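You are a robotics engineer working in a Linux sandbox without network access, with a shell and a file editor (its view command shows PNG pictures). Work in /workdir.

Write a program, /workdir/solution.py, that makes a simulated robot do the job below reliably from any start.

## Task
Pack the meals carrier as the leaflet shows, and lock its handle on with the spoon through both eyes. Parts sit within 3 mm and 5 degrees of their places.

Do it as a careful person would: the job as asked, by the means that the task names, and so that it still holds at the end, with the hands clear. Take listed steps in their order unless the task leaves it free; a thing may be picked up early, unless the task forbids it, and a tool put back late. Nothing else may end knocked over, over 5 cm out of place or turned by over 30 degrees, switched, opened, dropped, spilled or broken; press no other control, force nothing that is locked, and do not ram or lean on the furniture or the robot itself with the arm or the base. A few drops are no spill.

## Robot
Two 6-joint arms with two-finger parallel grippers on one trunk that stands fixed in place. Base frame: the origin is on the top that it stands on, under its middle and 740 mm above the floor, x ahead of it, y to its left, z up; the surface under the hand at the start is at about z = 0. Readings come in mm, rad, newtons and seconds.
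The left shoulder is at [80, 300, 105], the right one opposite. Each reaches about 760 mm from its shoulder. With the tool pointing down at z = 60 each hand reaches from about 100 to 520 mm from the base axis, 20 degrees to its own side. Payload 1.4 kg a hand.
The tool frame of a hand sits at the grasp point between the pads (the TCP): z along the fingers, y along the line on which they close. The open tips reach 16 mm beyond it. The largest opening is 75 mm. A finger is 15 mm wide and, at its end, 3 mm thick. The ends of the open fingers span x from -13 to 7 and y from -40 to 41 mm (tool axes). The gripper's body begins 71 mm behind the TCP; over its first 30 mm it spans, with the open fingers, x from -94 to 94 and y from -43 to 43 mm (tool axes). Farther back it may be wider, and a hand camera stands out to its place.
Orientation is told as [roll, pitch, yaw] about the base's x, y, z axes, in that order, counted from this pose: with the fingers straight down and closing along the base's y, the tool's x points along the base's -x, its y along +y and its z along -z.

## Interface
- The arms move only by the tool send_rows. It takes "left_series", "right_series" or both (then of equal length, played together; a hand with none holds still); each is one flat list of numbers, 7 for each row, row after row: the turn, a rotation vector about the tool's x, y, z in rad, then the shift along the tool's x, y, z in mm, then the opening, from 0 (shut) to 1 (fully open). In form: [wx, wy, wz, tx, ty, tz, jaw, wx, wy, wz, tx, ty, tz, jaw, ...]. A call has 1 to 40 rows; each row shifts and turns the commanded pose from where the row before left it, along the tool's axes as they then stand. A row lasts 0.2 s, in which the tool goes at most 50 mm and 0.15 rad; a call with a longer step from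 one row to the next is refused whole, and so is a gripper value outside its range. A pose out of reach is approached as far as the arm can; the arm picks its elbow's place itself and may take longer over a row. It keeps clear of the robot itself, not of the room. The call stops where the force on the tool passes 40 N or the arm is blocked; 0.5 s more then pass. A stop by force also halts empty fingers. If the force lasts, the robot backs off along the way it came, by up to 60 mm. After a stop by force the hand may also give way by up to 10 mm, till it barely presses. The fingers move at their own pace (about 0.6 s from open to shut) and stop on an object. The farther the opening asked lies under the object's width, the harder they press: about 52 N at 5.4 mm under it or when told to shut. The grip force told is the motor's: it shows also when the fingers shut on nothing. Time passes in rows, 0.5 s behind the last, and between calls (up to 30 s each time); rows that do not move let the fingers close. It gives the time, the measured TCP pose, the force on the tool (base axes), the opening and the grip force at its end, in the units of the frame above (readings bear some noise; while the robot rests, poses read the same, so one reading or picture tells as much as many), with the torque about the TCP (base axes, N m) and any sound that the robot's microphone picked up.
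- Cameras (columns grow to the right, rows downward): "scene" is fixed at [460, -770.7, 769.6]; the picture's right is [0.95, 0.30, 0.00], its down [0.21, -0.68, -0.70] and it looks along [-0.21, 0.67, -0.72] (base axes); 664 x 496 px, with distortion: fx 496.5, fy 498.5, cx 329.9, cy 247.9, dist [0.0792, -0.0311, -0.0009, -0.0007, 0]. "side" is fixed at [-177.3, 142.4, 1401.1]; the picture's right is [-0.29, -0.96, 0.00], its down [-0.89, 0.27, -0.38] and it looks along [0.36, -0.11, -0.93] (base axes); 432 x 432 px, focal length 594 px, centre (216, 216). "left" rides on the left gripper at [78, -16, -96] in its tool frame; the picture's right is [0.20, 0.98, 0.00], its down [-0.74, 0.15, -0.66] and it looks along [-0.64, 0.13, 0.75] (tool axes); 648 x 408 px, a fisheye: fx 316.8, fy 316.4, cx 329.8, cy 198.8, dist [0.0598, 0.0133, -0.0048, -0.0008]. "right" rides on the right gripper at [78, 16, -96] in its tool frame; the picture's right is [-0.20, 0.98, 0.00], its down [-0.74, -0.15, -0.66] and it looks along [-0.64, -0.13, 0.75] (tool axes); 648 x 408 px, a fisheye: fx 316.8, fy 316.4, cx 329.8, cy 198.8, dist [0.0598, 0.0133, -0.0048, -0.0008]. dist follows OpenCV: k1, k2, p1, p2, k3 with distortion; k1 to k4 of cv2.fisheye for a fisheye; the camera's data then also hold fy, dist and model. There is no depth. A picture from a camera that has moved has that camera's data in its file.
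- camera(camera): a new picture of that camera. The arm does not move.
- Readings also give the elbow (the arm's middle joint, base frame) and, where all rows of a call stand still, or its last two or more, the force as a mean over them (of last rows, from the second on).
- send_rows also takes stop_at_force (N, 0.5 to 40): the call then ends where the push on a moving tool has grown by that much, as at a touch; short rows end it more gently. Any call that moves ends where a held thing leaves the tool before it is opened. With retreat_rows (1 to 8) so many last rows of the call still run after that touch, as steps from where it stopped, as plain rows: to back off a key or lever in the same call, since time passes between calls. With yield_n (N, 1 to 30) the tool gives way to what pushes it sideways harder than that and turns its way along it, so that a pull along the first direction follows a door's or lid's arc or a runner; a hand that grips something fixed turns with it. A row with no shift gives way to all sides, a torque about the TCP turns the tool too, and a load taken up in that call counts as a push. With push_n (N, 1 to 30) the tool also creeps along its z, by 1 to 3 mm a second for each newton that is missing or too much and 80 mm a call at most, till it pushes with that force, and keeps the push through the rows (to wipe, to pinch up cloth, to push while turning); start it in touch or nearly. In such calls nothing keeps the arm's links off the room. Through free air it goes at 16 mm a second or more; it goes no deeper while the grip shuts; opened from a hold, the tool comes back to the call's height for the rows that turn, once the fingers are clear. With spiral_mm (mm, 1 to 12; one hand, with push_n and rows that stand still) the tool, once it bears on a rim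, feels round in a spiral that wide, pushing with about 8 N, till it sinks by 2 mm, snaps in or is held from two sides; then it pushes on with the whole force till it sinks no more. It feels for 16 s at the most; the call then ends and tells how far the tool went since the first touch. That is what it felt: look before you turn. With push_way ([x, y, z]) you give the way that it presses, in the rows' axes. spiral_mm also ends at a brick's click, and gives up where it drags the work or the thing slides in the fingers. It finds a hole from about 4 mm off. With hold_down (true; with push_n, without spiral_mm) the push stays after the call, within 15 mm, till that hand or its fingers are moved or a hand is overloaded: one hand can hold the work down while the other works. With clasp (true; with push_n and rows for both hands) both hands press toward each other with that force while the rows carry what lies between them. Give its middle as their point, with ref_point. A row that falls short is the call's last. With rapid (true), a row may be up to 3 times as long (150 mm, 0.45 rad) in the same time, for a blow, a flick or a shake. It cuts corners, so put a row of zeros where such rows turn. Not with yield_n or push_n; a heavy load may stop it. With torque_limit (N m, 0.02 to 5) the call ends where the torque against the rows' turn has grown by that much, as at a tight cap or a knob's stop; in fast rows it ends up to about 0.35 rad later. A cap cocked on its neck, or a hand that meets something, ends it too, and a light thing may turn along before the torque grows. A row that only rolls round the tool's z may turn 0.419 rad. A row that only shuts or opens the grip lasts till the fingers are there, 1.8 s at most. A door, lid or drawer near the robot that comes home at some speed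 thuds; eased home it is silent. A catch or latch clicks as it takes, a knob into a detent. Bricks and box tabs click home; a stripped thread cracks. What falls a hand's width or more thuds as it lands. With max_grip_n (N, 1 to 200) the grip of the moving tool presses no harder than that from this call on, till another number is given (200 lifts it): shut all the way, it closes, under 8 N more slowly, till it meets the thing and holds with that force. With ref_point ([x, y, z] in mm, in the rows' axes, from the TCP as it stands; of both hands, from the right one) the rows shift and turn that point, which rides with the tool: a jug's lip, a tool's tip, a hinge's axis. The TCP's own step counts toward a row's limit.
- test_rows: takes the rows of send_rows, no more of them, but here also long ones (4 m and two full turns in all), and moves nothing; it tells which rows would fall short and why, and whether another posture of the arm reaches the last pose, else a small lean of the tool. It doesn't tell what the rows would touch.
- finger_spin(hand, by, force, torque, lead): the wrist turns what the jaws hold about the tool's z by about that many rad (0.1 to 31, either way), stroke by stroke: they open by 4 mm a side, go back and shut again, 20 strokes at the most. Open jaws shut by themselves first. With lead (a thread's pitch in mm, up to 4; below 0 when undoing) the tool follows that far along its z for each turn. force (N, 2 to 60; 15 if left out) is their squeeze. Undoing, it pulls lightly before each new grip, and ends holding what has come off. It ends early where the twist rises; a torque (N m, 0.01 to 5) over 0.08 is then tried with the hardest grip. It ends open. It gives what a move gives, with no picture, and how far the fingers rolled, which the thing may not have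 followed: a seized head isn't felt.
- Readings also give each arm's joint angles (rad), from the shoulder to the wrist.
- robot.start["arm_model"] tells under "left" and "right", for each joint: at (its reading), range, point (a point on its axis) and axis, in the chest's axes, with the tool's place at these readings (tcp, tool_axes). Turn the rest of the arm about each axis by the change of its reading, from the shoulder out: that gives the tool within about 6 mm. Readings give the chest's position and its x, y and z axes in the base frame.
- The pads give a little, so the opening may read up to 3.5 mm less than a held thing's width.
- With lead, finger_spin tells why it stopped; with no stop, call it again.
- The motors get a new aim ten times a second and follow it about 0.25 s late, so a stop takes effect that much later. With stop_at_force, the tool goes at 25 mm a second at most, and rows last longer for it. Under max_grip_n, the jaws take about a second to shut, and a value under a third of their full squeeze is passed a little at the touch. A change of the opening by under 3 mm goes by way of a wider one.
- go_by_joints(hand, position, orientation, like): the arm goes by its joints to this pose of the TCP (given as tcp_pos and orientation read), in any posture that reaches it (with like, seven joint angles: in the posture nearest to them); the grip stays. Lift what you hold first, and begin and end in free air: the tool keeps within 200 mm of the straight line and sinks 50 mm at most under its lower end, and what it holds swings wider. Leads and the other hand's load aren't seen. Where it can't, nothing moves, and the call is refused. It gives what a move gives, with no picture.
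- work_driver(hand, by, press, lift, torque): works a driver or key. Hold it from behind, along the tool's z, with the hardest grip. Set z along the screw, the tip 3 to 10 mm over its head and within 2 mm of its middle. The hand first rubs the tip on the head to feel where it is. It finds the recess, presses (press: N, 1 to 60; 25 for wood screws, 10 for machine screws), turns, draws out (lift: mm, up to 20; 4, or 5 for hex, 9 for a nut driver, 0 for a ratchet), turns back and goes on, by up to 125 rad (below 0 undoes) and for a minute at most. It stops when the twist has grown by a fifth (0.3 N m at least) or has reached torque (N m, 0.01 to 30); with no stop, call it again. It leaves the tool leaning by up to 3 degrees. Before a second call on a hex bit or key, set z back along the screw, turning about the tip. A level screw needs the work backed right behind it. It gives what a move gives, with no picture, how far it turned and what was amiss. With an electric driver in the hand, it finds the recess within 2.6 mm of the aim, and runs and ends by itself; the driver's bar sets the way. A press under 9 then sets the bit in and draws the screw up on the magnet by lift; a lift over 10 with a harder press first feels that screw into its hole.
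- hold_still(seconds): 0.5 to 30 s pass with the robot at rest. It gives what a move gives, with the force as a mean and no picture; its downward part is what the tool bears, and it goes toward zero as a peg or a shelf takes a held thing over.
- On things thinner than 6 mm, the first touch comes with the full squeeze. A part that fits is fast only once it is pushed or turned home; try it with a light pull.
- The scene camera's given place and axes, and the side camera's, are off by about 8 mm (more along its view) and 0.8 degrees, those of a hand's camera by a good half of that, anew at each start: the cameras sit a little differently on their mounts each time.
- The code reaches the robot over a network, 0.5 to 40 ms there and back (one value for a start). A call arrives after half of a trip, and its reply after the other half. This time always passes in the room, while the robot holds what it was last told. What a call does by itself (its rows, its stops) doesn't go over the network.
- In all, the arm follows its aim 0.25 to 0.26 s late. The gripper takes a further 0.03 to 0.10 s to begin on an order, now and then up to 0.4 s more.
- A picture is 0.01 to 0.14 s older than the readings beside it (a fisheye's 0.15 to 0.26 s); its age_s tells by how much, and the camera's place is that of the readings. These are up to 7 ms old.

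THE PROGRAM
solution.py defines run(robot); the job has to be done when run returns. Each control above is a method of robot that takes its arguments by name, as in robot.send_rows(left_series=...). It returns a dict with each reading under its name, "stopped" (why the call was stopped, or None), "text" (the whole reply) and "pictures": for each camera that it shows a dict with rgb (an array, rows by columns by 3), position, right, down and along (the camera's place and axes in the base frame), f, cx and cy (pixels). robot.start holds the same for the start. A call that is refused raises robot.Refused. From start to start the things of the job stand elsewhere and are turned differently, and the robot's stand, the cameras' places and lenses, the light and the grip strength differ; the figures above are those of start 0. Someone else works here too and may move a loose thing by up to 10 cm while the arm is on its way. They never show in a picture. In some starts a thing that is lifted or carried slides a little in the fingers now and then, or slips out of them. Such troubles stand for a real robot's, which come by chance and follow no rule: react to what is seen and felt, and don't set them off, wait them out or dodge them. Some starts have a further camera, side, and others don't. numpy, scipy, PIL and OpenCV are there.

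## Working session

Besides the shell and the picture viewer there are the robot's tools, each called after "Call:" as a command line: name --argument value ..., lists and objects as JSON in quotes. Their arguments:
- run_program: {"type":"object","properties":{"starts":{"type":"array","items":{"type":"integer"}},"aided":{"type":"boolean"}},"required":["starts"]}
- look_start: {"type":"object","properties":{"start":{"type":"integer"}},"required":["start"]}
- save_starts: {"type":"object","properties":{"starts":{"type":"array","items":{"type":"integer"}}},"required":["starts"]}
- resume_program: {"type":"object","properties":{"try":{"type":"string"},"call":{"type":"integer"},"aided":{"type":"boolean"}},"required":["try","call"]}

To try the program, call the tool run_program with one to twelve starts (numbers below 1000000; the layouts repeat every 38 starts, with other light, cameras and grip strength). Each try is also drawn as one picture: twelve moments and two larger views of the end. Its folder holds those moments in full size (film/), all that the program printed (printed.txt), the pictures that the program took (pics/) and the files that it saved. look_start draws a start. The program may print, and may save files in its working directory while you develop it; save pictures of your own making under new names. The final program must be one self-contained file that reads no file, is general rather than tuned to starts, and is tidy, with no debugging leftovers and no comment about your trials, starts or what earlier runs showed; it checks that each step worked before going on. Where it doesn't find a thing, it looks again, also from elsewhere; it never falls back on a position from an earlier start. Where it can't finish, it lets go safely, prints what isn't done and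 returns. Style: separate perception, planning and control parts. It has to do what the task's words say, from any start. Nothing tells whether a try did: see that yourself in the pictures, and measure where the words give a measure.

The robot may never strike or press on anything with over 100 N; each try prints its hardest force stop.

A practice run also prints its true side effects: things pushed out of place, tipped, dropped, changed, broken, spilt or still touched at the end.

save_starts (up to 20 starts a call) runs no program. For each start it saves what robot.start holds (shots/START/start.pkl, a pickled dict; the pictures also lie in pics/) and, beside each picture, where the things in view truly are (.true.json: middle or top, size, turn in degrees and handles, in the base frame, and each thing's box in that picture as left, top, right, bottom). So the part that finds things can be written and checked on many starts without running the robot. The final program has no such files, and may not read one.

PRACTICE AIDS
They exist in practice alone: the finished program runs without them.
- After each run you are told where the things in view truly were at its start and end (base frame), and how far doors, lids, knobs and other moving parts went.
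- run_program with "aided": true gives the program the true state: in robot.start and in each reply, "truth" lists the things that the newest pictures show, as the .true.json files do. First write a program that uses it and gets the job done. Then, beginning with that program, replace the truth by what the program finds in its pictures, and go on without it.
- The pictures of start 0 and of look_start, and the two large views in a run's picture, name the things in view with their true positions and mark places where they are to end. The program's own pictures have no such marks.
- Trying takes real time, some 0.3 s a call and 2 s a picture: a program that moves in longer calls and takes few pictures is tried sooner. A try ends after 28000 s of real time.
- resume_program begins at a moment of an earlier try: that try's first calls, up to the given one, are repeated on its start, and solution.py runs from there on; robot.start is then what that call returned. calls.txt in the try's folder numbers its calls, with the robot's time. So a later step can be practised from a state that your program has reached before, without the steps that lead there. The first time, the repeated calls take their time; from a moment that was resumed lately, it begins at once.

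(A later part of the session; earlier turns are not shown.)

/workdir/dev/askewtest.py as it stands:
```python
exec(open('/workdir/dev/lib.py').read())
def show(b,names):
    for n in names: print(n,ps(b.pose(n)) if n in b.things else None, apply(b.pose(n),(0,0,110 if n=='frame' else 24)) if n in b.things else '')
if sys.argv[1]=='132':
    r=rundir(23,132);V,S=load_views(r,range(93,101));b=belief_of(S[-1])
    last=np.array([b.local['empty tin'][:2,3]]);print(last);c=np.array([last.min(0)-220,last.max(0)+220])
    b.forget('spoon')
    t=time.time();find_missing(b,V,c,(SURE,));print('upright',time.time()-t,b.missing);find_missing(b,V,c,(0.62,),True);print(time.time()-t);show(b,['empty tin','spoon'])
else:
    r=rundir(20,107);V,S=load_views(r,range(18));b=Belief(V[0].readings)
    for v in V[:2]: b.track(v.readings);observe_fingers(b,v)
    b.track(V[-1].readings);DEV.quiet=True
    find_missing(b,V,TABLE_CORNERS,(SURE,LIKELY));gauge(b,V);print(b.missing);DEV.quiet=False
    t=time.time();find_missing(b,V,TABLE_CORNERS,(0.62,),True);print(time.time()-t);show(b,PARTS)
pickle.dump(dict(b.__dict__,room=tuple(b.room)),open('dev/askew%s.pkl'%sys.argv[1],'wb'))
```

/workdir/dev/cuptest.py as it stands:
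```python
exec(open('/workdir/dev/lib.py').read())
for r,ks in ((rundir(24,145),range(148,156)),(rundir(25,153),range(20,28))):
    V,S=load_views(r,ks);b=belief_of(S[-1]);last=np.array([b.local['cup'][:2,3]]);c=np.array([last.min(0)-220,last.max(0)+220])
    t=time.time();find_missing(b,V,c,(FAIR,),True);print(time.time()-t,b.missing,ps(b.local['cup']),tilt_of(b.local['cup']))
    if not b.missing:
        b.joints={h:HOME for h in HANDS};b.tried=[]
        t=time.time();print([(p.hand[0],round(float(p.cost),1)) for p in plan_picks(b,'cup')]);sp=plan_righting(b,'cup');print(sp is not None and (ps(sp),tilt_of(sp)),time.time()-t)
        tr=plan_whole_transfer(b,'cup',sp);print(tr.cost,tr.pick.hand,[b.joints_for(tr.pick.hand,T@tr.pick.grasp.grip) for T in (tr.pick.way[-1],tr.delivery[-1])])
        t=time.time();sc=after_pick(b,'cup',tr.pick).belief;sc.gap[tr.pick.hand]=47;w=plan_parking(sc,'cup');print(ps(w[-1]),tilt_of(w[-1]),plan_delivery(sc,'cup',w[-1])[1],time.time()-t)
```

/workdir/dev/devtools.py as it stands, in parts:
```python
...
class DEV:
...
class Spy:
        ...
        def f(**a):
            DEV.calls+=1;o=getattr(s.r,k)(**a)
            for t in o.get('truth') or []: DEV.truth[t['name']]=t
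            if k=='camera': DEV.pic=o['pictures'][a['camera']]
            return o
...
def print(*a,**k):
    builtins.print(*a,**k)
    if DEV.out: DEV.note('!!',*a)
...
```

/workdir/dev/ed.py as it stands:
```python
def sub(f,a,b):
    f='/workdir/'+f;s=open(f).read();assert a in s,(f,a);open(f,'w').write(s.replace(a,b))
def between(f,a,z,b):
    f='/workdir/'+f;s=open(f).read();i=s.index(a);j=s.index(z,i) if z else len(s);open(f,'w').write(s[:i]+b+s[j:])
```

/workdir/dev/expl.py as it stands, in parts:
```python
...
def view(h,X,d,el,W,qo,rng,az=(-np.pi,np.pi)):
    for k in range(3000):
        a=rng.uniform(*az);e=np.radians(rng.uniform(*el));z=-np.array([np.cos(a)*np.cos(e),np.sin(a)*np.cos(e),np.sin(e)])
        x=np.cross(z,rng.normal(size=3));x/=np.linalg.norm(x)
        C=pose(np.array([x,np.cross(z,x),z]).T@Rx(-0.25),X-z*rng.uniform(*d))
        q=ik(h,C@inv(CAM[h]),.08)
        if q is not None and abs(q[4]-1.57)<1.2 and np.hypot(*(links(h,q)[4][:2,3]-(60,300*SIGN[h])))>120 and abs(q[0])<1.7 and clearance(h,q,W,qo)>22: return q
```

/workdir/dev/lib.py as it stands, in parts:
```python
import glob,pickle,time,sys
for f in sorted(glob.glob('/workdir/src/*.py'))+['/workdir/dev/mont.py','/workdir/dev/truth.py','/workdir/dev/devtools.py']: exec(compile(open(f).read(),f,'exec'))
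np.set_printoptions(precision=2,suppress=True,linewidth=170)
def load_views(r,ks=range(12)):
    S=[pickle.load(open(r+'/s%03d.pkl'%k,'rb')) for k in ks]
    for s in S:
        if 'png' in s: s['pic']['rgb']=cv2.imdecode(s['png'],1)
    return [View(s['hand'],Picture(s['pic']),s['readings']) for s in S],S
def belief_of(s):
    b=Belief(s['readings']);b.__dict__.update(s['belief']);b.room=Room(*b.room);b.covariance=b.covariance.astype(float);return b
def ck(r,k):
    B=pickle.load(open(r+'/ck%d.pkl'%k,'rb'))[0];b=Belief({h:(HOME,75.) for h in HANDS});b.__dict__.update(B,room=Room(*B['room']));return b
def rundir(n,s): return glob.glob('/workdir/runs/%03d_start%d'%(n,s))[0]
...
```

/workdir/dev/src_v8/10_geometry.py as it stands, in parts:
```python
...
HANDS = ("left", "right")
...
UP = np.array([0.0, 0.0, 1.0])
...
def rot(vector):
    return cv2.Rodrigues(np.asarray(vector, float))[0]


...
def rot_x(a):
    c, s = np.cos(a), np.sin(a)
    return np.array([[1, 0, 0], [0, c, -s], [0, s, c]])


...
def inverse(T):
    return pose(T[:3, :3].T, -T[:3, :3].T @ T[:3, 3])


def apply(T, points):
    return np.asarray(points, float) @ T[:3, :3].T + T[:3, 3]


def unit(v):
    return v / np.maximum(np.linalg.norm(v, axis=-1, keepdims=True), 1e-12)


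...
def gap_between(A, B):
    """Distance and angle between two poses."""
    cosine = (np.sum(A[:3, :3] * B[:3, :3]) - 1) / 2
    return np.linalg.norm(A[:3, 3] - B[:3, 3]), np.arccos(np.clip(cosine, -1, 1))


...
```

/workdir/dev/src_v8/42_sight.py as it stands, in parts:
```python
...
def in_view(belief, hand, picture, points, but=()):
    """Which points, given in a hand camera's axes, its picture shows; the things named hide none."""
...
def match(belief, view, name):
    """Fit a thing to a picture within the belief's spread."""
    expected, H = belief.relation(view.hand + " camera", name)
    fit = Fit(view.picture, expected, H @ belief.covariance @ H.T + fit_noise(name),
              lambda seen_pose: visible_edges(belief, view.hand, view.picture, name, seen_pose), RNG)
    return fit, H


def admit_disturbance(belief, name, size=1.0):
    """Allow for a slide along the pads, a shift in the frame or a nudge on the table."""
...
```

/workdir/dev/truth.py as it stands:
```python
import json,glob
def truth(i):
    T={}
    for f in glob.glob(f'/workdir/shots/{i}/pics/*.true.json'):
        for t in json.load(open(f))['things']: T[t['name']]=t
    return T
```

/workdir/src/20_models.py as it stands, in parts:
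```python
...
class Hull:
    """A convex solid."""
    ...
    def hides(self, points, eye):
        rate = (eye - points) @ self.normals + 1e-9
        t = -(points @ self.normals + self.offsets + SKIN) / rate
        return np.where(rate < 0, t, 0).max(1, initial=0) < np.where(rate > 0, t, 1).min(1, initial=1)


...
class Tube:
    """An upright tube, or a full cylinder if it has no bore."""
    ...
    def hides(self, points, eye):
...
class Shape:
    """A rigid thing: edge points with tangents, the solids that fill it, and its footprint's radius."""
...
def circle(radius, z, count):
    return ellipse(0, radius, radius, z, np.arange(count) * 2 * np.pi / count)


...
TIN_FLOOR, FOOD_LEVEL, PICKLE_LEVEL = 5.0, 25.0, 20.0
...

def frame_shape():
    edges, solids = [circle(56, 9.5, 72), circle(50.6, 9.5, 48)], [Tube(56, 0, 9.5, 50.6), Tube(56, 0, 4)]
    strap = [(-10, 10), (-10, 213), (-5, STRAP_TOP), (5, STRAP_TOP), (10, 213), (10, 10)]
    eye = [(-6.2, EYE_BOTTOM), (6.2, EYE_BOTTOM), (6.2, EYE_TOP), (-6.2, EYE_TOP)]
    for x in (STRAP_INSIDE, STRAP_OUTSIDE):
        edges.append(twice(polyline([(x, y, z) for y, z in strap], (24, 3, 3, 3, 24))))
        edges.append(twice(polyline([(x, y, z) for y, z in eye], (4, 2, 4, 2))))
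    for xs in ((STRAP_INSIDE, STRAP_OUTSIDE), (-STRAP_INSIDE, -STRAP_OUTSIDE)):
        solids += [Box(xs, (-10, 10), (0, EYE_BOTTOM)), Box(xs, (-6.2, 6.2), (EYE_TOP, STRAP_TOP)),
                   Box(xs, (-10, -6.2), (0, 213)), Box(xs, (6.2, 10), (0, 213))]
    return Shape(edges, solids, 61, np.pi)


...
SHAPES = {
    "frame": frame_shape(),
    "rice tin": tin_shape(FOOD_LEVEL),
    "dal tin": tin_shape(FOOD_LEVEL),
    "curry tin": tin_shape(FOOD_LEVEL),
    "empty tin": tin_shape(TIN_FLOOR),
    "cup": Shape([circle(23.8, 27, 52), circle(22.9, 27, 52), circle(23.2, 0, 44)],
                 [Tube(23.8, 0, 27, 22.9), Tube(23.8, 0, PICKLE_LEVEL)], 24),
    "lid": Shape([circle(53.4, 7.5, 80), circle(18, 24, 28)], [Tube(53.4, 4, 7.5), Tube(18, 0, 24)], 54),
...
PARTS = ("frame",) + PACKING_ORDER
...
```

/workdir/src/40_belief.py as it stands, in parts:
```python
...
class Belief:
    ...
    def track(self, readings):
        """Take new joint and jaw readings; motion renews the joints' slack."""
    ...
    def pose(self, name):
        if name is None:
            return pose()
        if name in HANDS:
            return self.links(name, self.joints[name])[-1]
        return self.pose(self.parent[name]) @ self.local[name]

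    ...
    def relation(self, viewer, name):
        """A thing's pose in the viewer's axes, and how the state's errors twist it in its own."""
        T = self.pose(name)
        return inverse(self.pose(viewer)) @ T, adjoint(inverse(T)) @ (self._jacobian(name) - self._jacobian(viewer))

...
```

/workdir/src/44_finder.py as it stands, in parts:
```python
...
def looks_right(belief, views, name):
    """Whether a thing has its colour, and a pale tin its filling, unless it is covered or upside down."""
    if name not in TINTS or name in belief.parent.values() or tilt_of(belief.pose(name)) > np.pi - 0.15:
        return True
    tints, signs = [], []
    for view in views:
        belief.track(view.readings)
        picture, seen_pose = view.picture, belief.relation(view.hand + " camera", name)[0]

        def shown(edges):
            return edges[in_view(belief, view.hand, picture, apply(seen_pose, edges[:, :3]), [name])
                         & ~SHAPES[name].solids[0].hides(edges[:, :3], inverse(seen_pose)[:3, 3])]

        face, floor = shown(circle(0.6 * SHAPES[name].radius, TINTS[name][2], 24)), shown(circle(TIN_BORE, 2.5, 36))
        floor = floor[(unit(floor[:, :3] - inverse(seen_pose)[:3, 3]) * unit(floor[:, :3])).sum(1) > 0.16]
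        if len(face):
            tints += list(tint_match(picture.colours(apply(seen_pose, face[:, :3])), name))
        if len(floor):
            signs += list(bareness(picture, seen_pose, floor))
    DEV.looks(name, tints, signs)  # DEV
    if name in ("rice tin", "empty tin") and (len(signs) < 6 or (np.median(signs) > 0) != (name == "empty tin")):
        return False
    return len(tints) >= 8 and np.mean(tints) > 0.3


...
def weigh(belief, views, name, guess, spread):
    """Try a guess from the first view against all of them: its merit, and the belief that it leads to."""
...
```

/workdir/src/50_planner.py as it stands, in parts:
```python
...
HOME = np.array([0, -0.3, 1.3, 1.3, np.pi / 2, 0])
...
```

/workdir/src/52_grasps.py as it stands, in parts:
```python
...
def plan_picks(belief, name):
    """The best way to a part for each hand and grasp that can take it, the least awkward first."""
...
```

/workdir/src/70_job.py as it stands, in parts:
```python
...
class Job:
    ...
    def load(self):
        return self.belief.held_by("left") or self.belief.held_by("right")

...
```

View /workdir/dev/c.png

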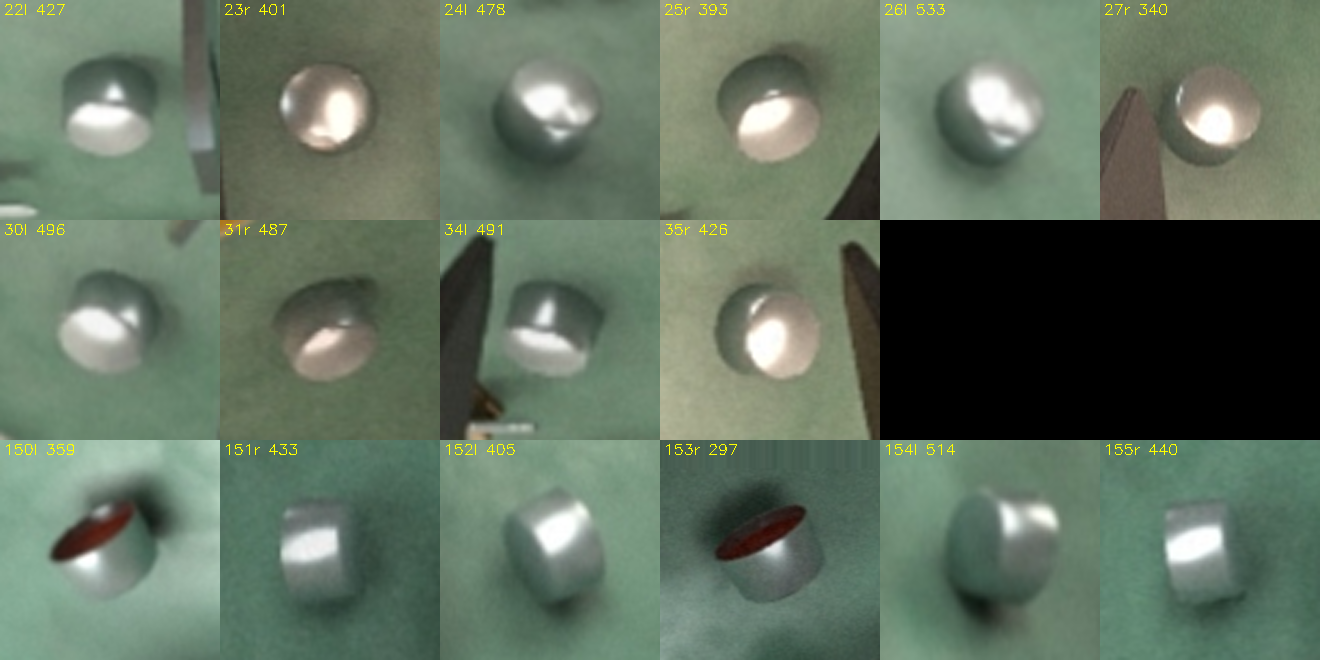

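```bash
cd /workdir && export OMP_NUM_THREADS=1 OPENBLAS_NUM_THREADS=1 && cat > dev/t.py <<'E'
exec(open('/workdir/dev/lib.py').read())
DEV.quiet=True
cases=[]
V,S=load_views(rundir(25,153),range(22,28));cases.append((V,belief_of(S[-1]),pose(rot_x(np.pi),(406,7,27))))
ax=np.array([-0.94,-0.32,0]);R=rot(unit(np.cross(UP,ax))*np.pi/2)
V,S=load_views(rundir(24,145),range(150,156));cases.append((V,belief_of(S[-1]),pose(R,(166,30,22))))
for r,z in itertools.product((19,20,21,21.5,22,22.5,23.2),(0,1.5)):
    SHAPES['cup']=Shape([circle(23.8, 27, 52), circle(22.9, 27, 52), circle(r, z, 44)],[Tube(23.8, 20, 27, 22.9), Tube(r, z, PICKLE_LEVEL)], 24)
    out=[]
    for V,b,g in cases:
        m,t=weigh(b,V,'cup',g,(4,4,4,.08,.08,0))
        if t is None: out.append('none');continue
        sup=[]
        for v in V:
            t.track(v.readings);f,_=match(t,v,'cup')
            if f.count: base=f.dbg[0][:,2]<5;sup.append('%.2f/%.2f'%(f.dbg[-1][base].mean() if base.any() else -1,f.dbg[-1][~base].mean() if (~base).any() else -1))
        out.append('%.2f %s'%(m,' '.join(sup)))
    print(r,z,' || '.join(out))
E
python dev/t.py
```

```text
19 0 0.71 0.83/0.79 0.76/0.70 0.58/0.76 0.87/0.85 0.57/0.76 0.72/0.58 || 0.00 0.61/0.87 0.30/0.65 0.50/0.76 0.81/0.87 0.58/0.62 0.32/0.72
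19 1.5 0.71 0.85/0.79 0.77/0.73 0.58/0.77 0.88/0.84 0.60/0.79 0.74/0.57 || 0.00 0.18/0.86 0.38/0.61 0.47/0.72 0.19/0.85 0.63/0.61 0.54/0.66
20 0 0.72 0.88/0.81 0.79/0.68 0.58/0.77 0.86/0.84 0.48/0.84 0.72/0.68 || 0.00 0.63/0.88 0.33/0.66 0.55/0.82 0.82/0.87 0.67/0.66 0.42/0.72
20 1.5 0.71 0.86/0.80 0.78/0.68 0.57/0.78 0.82/0.85 0.47/0.83 0.73/0.69 || 0.00 0.36/0.86 0.46/0.55 0.59/0.81 0.55/0.85 0.71/0.62 0.46/0.69
21 0 0.66 0.80/0.87 0.61/0.65 0.49/0.79 0.71/0.83 0.37/0.84 0.65/0.68 || 0.00 0.60/0.90 0.36/0.60 0.62/0.82 0.74/0.86 0.66/0.65 0.42/0.72
21 1.5 0.64 0.74/0.83 0.59/0.68 0.49/0.78 0.67/0.84 0.38/0.82 0.62/0.69 || 0.00 0.48/0.87 0.40/0.65 0.64/0.81 0.79/0.87 0.70/0.59 0.42/0.73
21.5 0 0.61 0.75/0.83 0.48/0.71 0.49/0.77 0.70/0.83 0.35/0.83 0.50/0.55 || 0.00 0.55/0.90 0.37/0.58 0.62/0.85 0.70/0.86 0.65/0.68 0.42/0.72
21.5 1.5 0.62 0.76/0.78 0.51/0.71 0.51/0.79 0.67/0.82 0.34/0.85 0.52/0.63 || 0.00 0.51/0.88 0.38/0.66 0.62/0.86 0.83/0.87 0.63/0.56 0.41/0.77
22 0 0.62 0.74/0.87 0.62/0.70 0.50/0.77 0.67/0.83 0.29/0.87 0.55/0.42 || 0.00 0.49/0.90 0.37/0.62 0.61/0.87 0.64/0.86 0.60/0.64 0.41/0.72
22 1.5 0.60 0.73/0.80 0.53/0.72 0.48/0.78 0.58/0.80 0.31/0.86 0.51/0.64 || 0.00 0.53/0.89 0.37/0.66 0.60/0.85 0.82/0.88 0.64/0.49 0.42/0.76
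22.5 0 0.60 0.70/0.86 0.57/0.64 0.43/0.78 0.59/0.83 0.28/0.89 0.55/0.49 || 0.00 0.41/0.90 0.41/0.55 0.60/0.87 0.48/0.86 0.61/0.55 0.40/0.72
22.5 1.5 0.62 0.66/0.84 0.47/0.75 0.36/0.83 0.77/0.88 0.32/0.91 0.63/0.84 || 0.00 0.51/0.89 0.37/0.65 0.57/0.82 0.73/0.88 0.65/0.48 0.41/0.78
23.2 0 0.00 0.63/0.90 0.74/0.96 0.35/0.80 0.50/0.86 0.26/0.94 0.48/0.69 || 0.00 0.25/0.89 0.42/0.50 0.58/0.87 0.11/0.87 0.52/0.58 0.38/0.74
23.2 1.5 0.59 0.63/0.83 0.44/0.76 0.34/0.82 0.69/0.89 0.33/0.91 0.53/0.83 || 0.00 0.43/0.90 0.35/0.66 0.53/0.80 0.53/0.87 0.61/0.44 0.44/0.76
```

```bash
cd /workdir && export OMP_NUM_THREADS=1 OPENBLAS_NUM_THREADS=1 && cat > dev/t2.py <<'E'
exec(open('/workdir/dev/ed.py').read())
sub('src/20_models.py','''    "cup": Shape([circle(23.8, 27, 52), circle(22.9, 27, 52), circle(23.2, 0, 44)],
                 [Tube(23.8, 0, 27, 22.9), Tube(23.8, 0, PICKLE_LEVEL)], 24),''','''    "cup": cup_shape(),''')
sub('src/20_models.py','''def frame_shape():''','''def cup_shape():
    filled = Hull(np.vstack([circle(20, 0, 16), circle(22.8, PICKLE_LEVEL, 16)])[:, :3])
    return Shape([circle(23.8, 27, 52), circle(22.9, 27, 52), circle(20, 0, 32)], [Tube(23.8, 19, 27, 22.9), filled], 24)


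def frame_shape():''')
sub('src/44_finder.py','''        picture, seen_pose = view.picture, belief.relation(view.hand + " camera", name)[0]

        def shown(edges):
            return edges[in_view(belief, view.hand, picture, apply(seen_pose, edges[:, :3]), [name])
                         & ~SHAPES[name].solids[0].hides(edges[:, :3], inverse(seen_pose)[:3, 3])]
''','''        picture, seen_pose = view.picture, belief.relation(view.hand + " camera", name)[0]
        eye = inverse(seen_pose)[:3, 3]

        def shown(edges):
            return edges[in_view(belief, view.hand, picture, apply(seen_pose, edges[:, :3]), [name])
                         & ~SHAPES[name].solids[0].hides(edges[:, :3], eye) & (edges[:, 2] < eye[2])]
''')
sub('src/44_finder.py','''(unit(floor[:, :3] - inverse(seen_pose)[:3, 3]) * unit''','''(unit(floor[:, :3] - eye) * unit''')
E
cat dev/ed.py; python dev/t2.py && time python dev/cuptest.py
```

```text
def sub(f,a,b):
    f='/workdir/'+f;s=open(f).read();assert a in s,(f,a);open(f,'w').write(s.replace(a,b))
def between(f,a,z,b):
    f='/workdir/'+f;s=open(f).read();i=s.index(a);j=s.index(z,i) if z else len(s);open(f,'w').write(s[:i]+b+s[j:])
  guess cup s0.38 (168,29) m0.72 t0.50 f-0.85/29
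  guess cup s0.30 (472,84) m0.00 t0.08 f-0.69/3
  guess cup s0.30 (519,275) m0.00 t0.00 f1.30/26
  guess cup s0.28 (451,88) m0.00 t0.08 f-0.27/8
  guess cup s0.28 (498,67) m0.00 t0.00 f-2.51/24
  guess cup s0.20 (412,156) m0.00
9.190728425979614 [] [166.3 29.9 19.9 | -53.9 -18.7 y117.9] 1.4769026108774117
[('l', 6.9), ('l', 7.2), ('l', 9.1)]
('[165.0 170.0 15.0 | -22.9 -36.5 y-122.1]', np.float64(0.85)) 2.8346309661865234
7.52751099191883 left [array([1.17, 0.32, 1.83, 1.16, 1.65, 1.5 ]), array([0.28, 0.01, 2.45, 1.04, 1.11, 1.14])]
[150.0 125.0 15.0 | -25.2 -34.9 y54.1] 0.85 0.5177867625241007 0.8760707378387451
  guess cup s0.40 (405,7) m0.75
7.479891300201416 [] [407.0 6.8 27.2 | -1.6 -0.4 y-165.5] 3.113297223693119
[('r', 5.9), ('r', 6.0), ('l', 6.0), ('l', 6.1), ('r', 6.1), ('l', 6.1), ('l', 6.1), ('l', 6.2), ('r', 6.2), ('l', 6.2), ('r', 6.2), ('r', 6.3), ('l', 6.4), ('r', 6.7), ('l', 6.9), ('l', 7.9), ('r', 8.0), ('l', 10.7)]
('[300.0 90.1 30.3 | 14.7 53.1 y-105.5]', np.float64(1.85)) 9.753710269927979
6.0700139748601645 right [array([ 1.02,  0.72,  1.45,  0.91,  2.19, -1.74]), array([ 0.93,  0.43,  1.78,  0.33,  1.26, -0.2 ])]
[405.0 15.1 30.3 | 53.3 13.8 y-165.5] 1.85 0.03789790475871785 0.7375175952911377
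real	0m33.314s
user	0m32.402s
sys	0m0.318s
```

```bash
cd /workdir && export OMP_NUM_THREADS=1 OPENBLAS_NUM_THREADS=1 && cat > dev/t.py <<'E'
exec(open('/workdir/dev/lib.py').read())
DEV.quiet=True
old=Shape([circle(23.8, 27, 52), circle(22.9, 27, 52)],[Tube(23.8, 0, 27, 22.9), Tube(23.8, 0, PICKLE_LEVEL)], 24);new=SHAPES['cup']
rows=[]
for r in sorted(glob.glob('/workdir/runs/025_*')):
    ks=sorted({f[0] for f in pickle.load(open(r+'/log.pkl','rb'))[2] if f[2]=='cup'})
    for k in ks:
        (v,),(s,)=load_views(r,[k]);b=belief_of(s)
        if 'cup' not in b.things: continue
        admit_disturbance(b,'cup',0.3);res=[]
        for sh in (old,new):
            SHAPES['cup']=sh;res.append(match(b,v,'cup')[0])
        if res[0].count and res[1].count:
            base=res[1].dbg[0][:,2]<5;d=np.linalg.norm(apply(res[0].pose,(0,0,13))-apply(res[1].pose,(0,0,13)))
            rows.append(({None:0,'frame':1,v.hand:2}.get(b.parent['cup'],3),res[0].support,res[1].support,base.sum(),res[1].dbg[-1][base].mean() if base.any() else np.nan,d,np.degrees(gap_between(res[0].pose,res[1].pose)[1])))
rows=np.array(rows)
for k,n in enumerate(('table','frame','own','other')):
    x=rows[rows[:,0]==k];print(n,len(x),np.nanmean(x,0)[1:],np.nanpercentile(x,5,axis=0)[1:3],np.nanpercentile(x,95,axis=0)[5:])
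E
python dev/t.py; python dev/askewtest.py 107 | tail -12;python dev/askewtest.py 132 | tail -4
```

```text
table 82 [ 0.78  0.74 11.26  0.45  0.37  0.06] [0.67 0.64] [1.26 0.17]
frame 22 [0.84 0.83 0.82 0.43 0.36 0.28] [0.69 0.69] [1.3 1.1]
own 45 [ 0.8   0.77 10.38  0.61  1.81  0.41] [0.72 0.67] [4.78 0.99]
other 36 [0.82 0.8  5.5  0.57 0.66 0.34] [0.69 0.67] [2.21 0.86]
  guess rice tin s0.45 (350,-567) m0.00 t0.00 f-0.86/20
  guess rice tin s0.44 (468,98) m0.00 t0.00 f-2.04/8
77.3230459690094
frame [177.3 428.8 44.1 | 4.3 -44.7 y162.7] [185.47 342.96 112.38]
rice tin None 
dal tin [124.5 134.4 0.0 | 0.0 0.0 y0.0] [124.49 134.42  24.  ]
curry tin [311.1 640.8 0.0 | 0.0 0.0 y0.0] [311.15 640.78  24.  ]
empty tin [170.6 -58.9 0.0 | 0.0 0.0 y0.0] [170.6  -58.88  24.  ]
cup [345.8 256.8 0.0 | 0.0 0.0 y0.0] [345.78 256.79  24.  ]
lid [519.1 581.2 0.0 | 0.0 0.0 y0.0] [519.13 581.24  24.  ]
handle [387.7 388.3 0.0 | 0.0 0.0 y60.2] [387.69 388.3   24.  ]
spoon [456.7 86.1 0.0 | 0.0 0.0 y-66.6] [456.72  86.11  24.  ]
  guess empty tin s0.25 (394,-212) m0.00
18.32370924949646
empty tin [496.3 -119.9 11.7 | 0.3 16.0 y-175.0] [ 496.46 -113.19   34.72]
spoon [500.0 -217.9 -8.8 | 3.9 9.6 y-112.1] [ 501.63 -213.83   14.8 ]
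```

```bash
cd /workdir && export OMP_NUM_THREADS=1 OPENBLAS_NUM_THREADS=1 && cat > dev/t2.py <<'E'
exec(open('/workdir/dev/ed.py').read())
between('src/20_models.py','def cup_shape','def frame_shape','')
sub('src/20_models.py','''    "cup": cup_shape(),''','''    "cup": Shape([circle(23.8, 27, 52), circle(22.9, 27, 52), circle(20, 0, 32)],
                 [Tube(23.8, 19, 27, 22.9), Tube(22, 0.8, PICKLE_LEVEL)], 24),''')
E
python dev/t2.py; python dev/t.py & python dev/cuptest.py; wait; ls runs | tail -30 | tr '\n' ' '
```

```text
  guess cup s0.38 (168,29) m0.72 t0.51 f-0.86/29
8.930003881454468 [] [166.3 29.9 20.2 | -53.9 -18.7 y117.9] 1.4771802587534597
[('l', 6.7), ('l', 8.0), ('l', 9.1)]
('[165.0 170.0 15.0 | -22.9 -36.4 y-122.1]', np.float64(0.85)) 2.8336403369903564
7.923521366656685 left [array([1.08, 0.35, 1.83, 1.16, 1.51, 1.41]), array([ 0.12, -0.01,  2.57,  0.94,  0.95,  1.02])]
[150.0 125.0 15.0 | -25.2 -34.9 y54.1] 0.85 1.3546924090776955 0.7365026473999023
  guess cup s0.40 (403,7) m0.75
7.148027181625366 [] [406.7 6.6 27.4 | -1.4 -0.0 y120.2] 3.117204659590868
[('r', 5.8), ('r', 5.9), ('l', 6.0), ('r', 6.0), ('l', 6.0), ('l', 6.0), ('l', 6.1), ('l', 6.1), ('r', 6.1), ('l', 6.1), ('r', 6.3), ('l', 6.3), ('r', 6.3), ('r', 7.2), ('l', 7.2), ('r', 7.8), ('l', 8.0), ('l', 10.2)]
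('[300.0 90.1 30.3 | 9.4 54.3 y-99.8]', np.float64(1.85)) 9.478548288345337
5.823560189393369 right [array([ 1.02,  0.65,  1.58,  0.77,  2.18, -1.87]), array([ 0.91,  0.45,  1.73,  0.39,  1.2 , -0.3 ])]
[405.0 15.1 30.3 | 51.7 19.0 y-159.8] 1.85 0.022623910262214462 0.7391712665557861
table 82 [0.78 0.78 0.26 0.82 0.11 0.01] [0.67 0.67] [0.41 0.05]
frame 22 [0.84 0.84 0.    nan 0.22 0.18] [0.69 0.69] [0.75 0.62]
own 45 [0.8  0.8  0.93 0.61 0.71 0.17] [0.72 0.71] [3.13 0.65]
other 36 [0.83 0.83 0.    nan 0.17 0.13] [0.7 0.7] [0.94 0.49]
023_start133 023_start136 023_start137 023_start138 023_start139 023_start148 024_start107 024_start132 024_start133 024_start145 024_start64 024_start65 024_start66 024_start67 024_start68 024_start70 024_start73 024_start74 025_start145 025_start150 025_start151 025_start152 025_start153 025_start154 025_start155 025_start156 025_start157 025_start159 025_start160 025_start67 /workdir/dev/t.py:18: RuntimeWarning: Mean of empty slice
  x=rows[rows[:,0]==k];print(n,len(x),np.nanmean(x,0)[1:],np.nanpercentile(x,5,axis=0)[1:3],np.nanpercentile(x,95,axis=0)[5:])
numpy/lib/_nanfunctions_impl.py:1617: RuntimeWarning: All-NaN slice encountered
  return fnb._ureduce(a,
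```

```bash
cd /workdir && export OMP_NUM_THREADS=1 OPENBLAS_NUM_THREADS=1 && cat > dev/t.py <<'E'
import sys
exec(open('/workdir/dev/lib.py').read().replace("/workdir/src/",sys.argv[1]))
DEV.quiet=True
for r in sorted(glob.glob('/workdir/runs/025_*'))[1:]:
    b=ck(r,1);b.tried=[];b.joints={h:HOME for h in HANDS};out=[]
    for n in PARTS:
        p=plan_picks(b,n) if n in b.things and b.parent[n] is None else None
        out.append('%s %s'%(n[:3],'-' if p is None else '%.1f/%d'%(p[0].cost,len(p)) if p else 'NONE'))
    print(r[-3:],' '.join(out))
E
python dev/t.py /workdir/src/ > dev/o1 & python dev/t.py /workdir/dev/src_v8/ > dev/o2; wait; paste -d'\n' dev/o2 dev/o1; awk 'length>120 && !/# DEV$/' src/*.py
```

```text
150 fra 0.3/14 ric 0.0/28 dal 0.1/26 cur 0.1/14 emp 0.1/14 cup 0.0/14 lid 0.0/6 han 0.2/68 spo 0.8/34
150 fra 0.3/14 ric 0.0/28 dal 0.1/26 cur 0.1/14 emp 0.1/14 cup 0.0/12 lid 0.0/5 han 0.2/68 spo 0.8/34
151 fra 0.1/17 ric 0.1/17 dal 0.0/28 cur 0.0/14 emp 0.0/14 cup 0.0/12 lid 0.1/5 han 0.1/30 spo 1.0/31
151 fra 0.1/17 ric 0.1/17 dal 0.0/28 cur 0.0/14 emp 0.0/14 cup 0.0/10 lid 0.1/4 han 0.1/30 spo 1.0/31
152 fra 0.1/16 ric 0.0/28 dal 0.0/27 cur 0.1/16 emp 0.0/15 cup 0.0/7 lid 0.2/5 han 0.0/46 spo 1.6/26
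152 fra 0.1/16 ric 0.0/28 dal 0.0/27 cur 0.1/16 emp 0.0/15 cup 0.0/6 lid 0.2/4 han 0.0/46 spo 1.6/26
153 fra 1.1/14 ric 0.1/24 dal 0.0/26 cur 0.0/14 emp 0.0/14 cup - lid 0.1/5 han 0.0/42 spo 0.5/32
153 fra 1.1/14 ric 0.1/24 dal 0.0/26 cur 0.0/14 emp 0.0/14 cup - lid 0.1/4 han 0.0/42 spo 0.5/32
154 fra 0.1/19 ric 0.0/15 dal 0.0/25 cur 0.0/14 emp 0.0/20 cup 0.0/14 lid 0.1/7 han 0.1/52 spo 0.5/34
154 fra 0.1/19 ric 0.0/15 dal 0.0/25 cur 0.0/14 emp 0.0/20 cup 0.0/12 lid 0.1/6 han 0.1/52 spo 0.5/34
155 fra - ric 0.0/28 dal 0.0/18 cur 0.0/14 emp 0.0/14 cup 0.0/11 lid 0.4/5 han 0.1/64 spo 1.0/34
155 fra - ric 0.0/28 dal 0.0/18 cur 0.0/14 emp 0.0/14 cup 0.0/9 lid 0.4/4 han 0.1/64 spo 1.0/34
156 fra 0.2/21 ric 0.0/14 dal 0.0/28 cur 0.0/14 emp 0.0/20 cup 0.0/7 lid 0.5/4 han 0.4/54 spo 0.2/33
156 fra 0.2/21 ric 0.0/14 dal 0.0/28 cur 0.0/14 emp 0.0/20 cup 0.0/6 lid 0.5/3 han 0.4/54 spo 0.2/33
157 fra 0.1/18 ric 0.0/21 dal 0.0/28 cur 0.0/14 emp 0.0/14 cup 0.0/10 lid 0.2/5 han 0.0/32 spo 0.4/34
157 fra 0.1/18 ric 0.0/21 dal 0.0/28 cur 0.0/14 emp 0.0/14 cup 0.0/8 lid 0.2/4 han 0.0/32 spo 0.4/34
159 fra 0.1/15 ric 0.0/26 dal 0.0/14 cur 0.2/22 emp 0.0/14 cup 0.0/6 lid 0.0/8 han 0.0/60 spo 1.7/23
159 fra 0.1/15 ric 0.0/26 dal 0.0/14 cur 0.2/22 emp 0.0/14 cup 0.0/5 lid 0.0/6 han 0.0/60 spo 1.7/23
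160 fra 0.1/13 ric 0.0/28 dal 0.1/14 cur 0.0/26 emp 0.0/14 cup 0.0/12 lid 0.0/8 han 0.0/53 spo 0.8/29
160 fra 0.1/13 ric 0.0/28 dal 0.1/14 cur 0.0/26 emp 0.0/14 cup 0.0/10 lid 0.0/6 han 0.0/53 spo 0.8/29
t67 fra 0.1/15 ric 0.1/27 dal 0.0/22 cur 0.0/14 emp 0.0/14 cup 1.0/3 lid 0.1/5 han 0.1/59 spo 1.2/34
t67 fra 0.1/15 ric 0.1/27 dal 0.0/22 cur 0.0/14 emp 0.0/14 cup 1.0/3 lid 0.1/4 han 0.1/59 spo 1.2/34
    """The spots as they are, then groups of ever more tilted poses on them, from which a round part tips on by itself."""
```

```bash
cd /workdir && python - <<'E'
exec(open('/workdir/dev/ed.py').read())
sub('src/54_layout.py','"""The spots as they are, then groups of ever more tilted poses on them, from which a round part tips on by itself."""','"""The spots as they are, then groups of ever more tilted poses on them, from which a round part tips on."""')
E
cp -r src dev/src_v9 && python build.py final && python dev/unused.py; python build.py dev; du -sh runs; df -h /workdir | tail -1
```

```text
final 2511 lines
unused ['run']
dev 2619 lines
7.4G	runs
/dev/vda        252G  9.2G   72G  12% /
```

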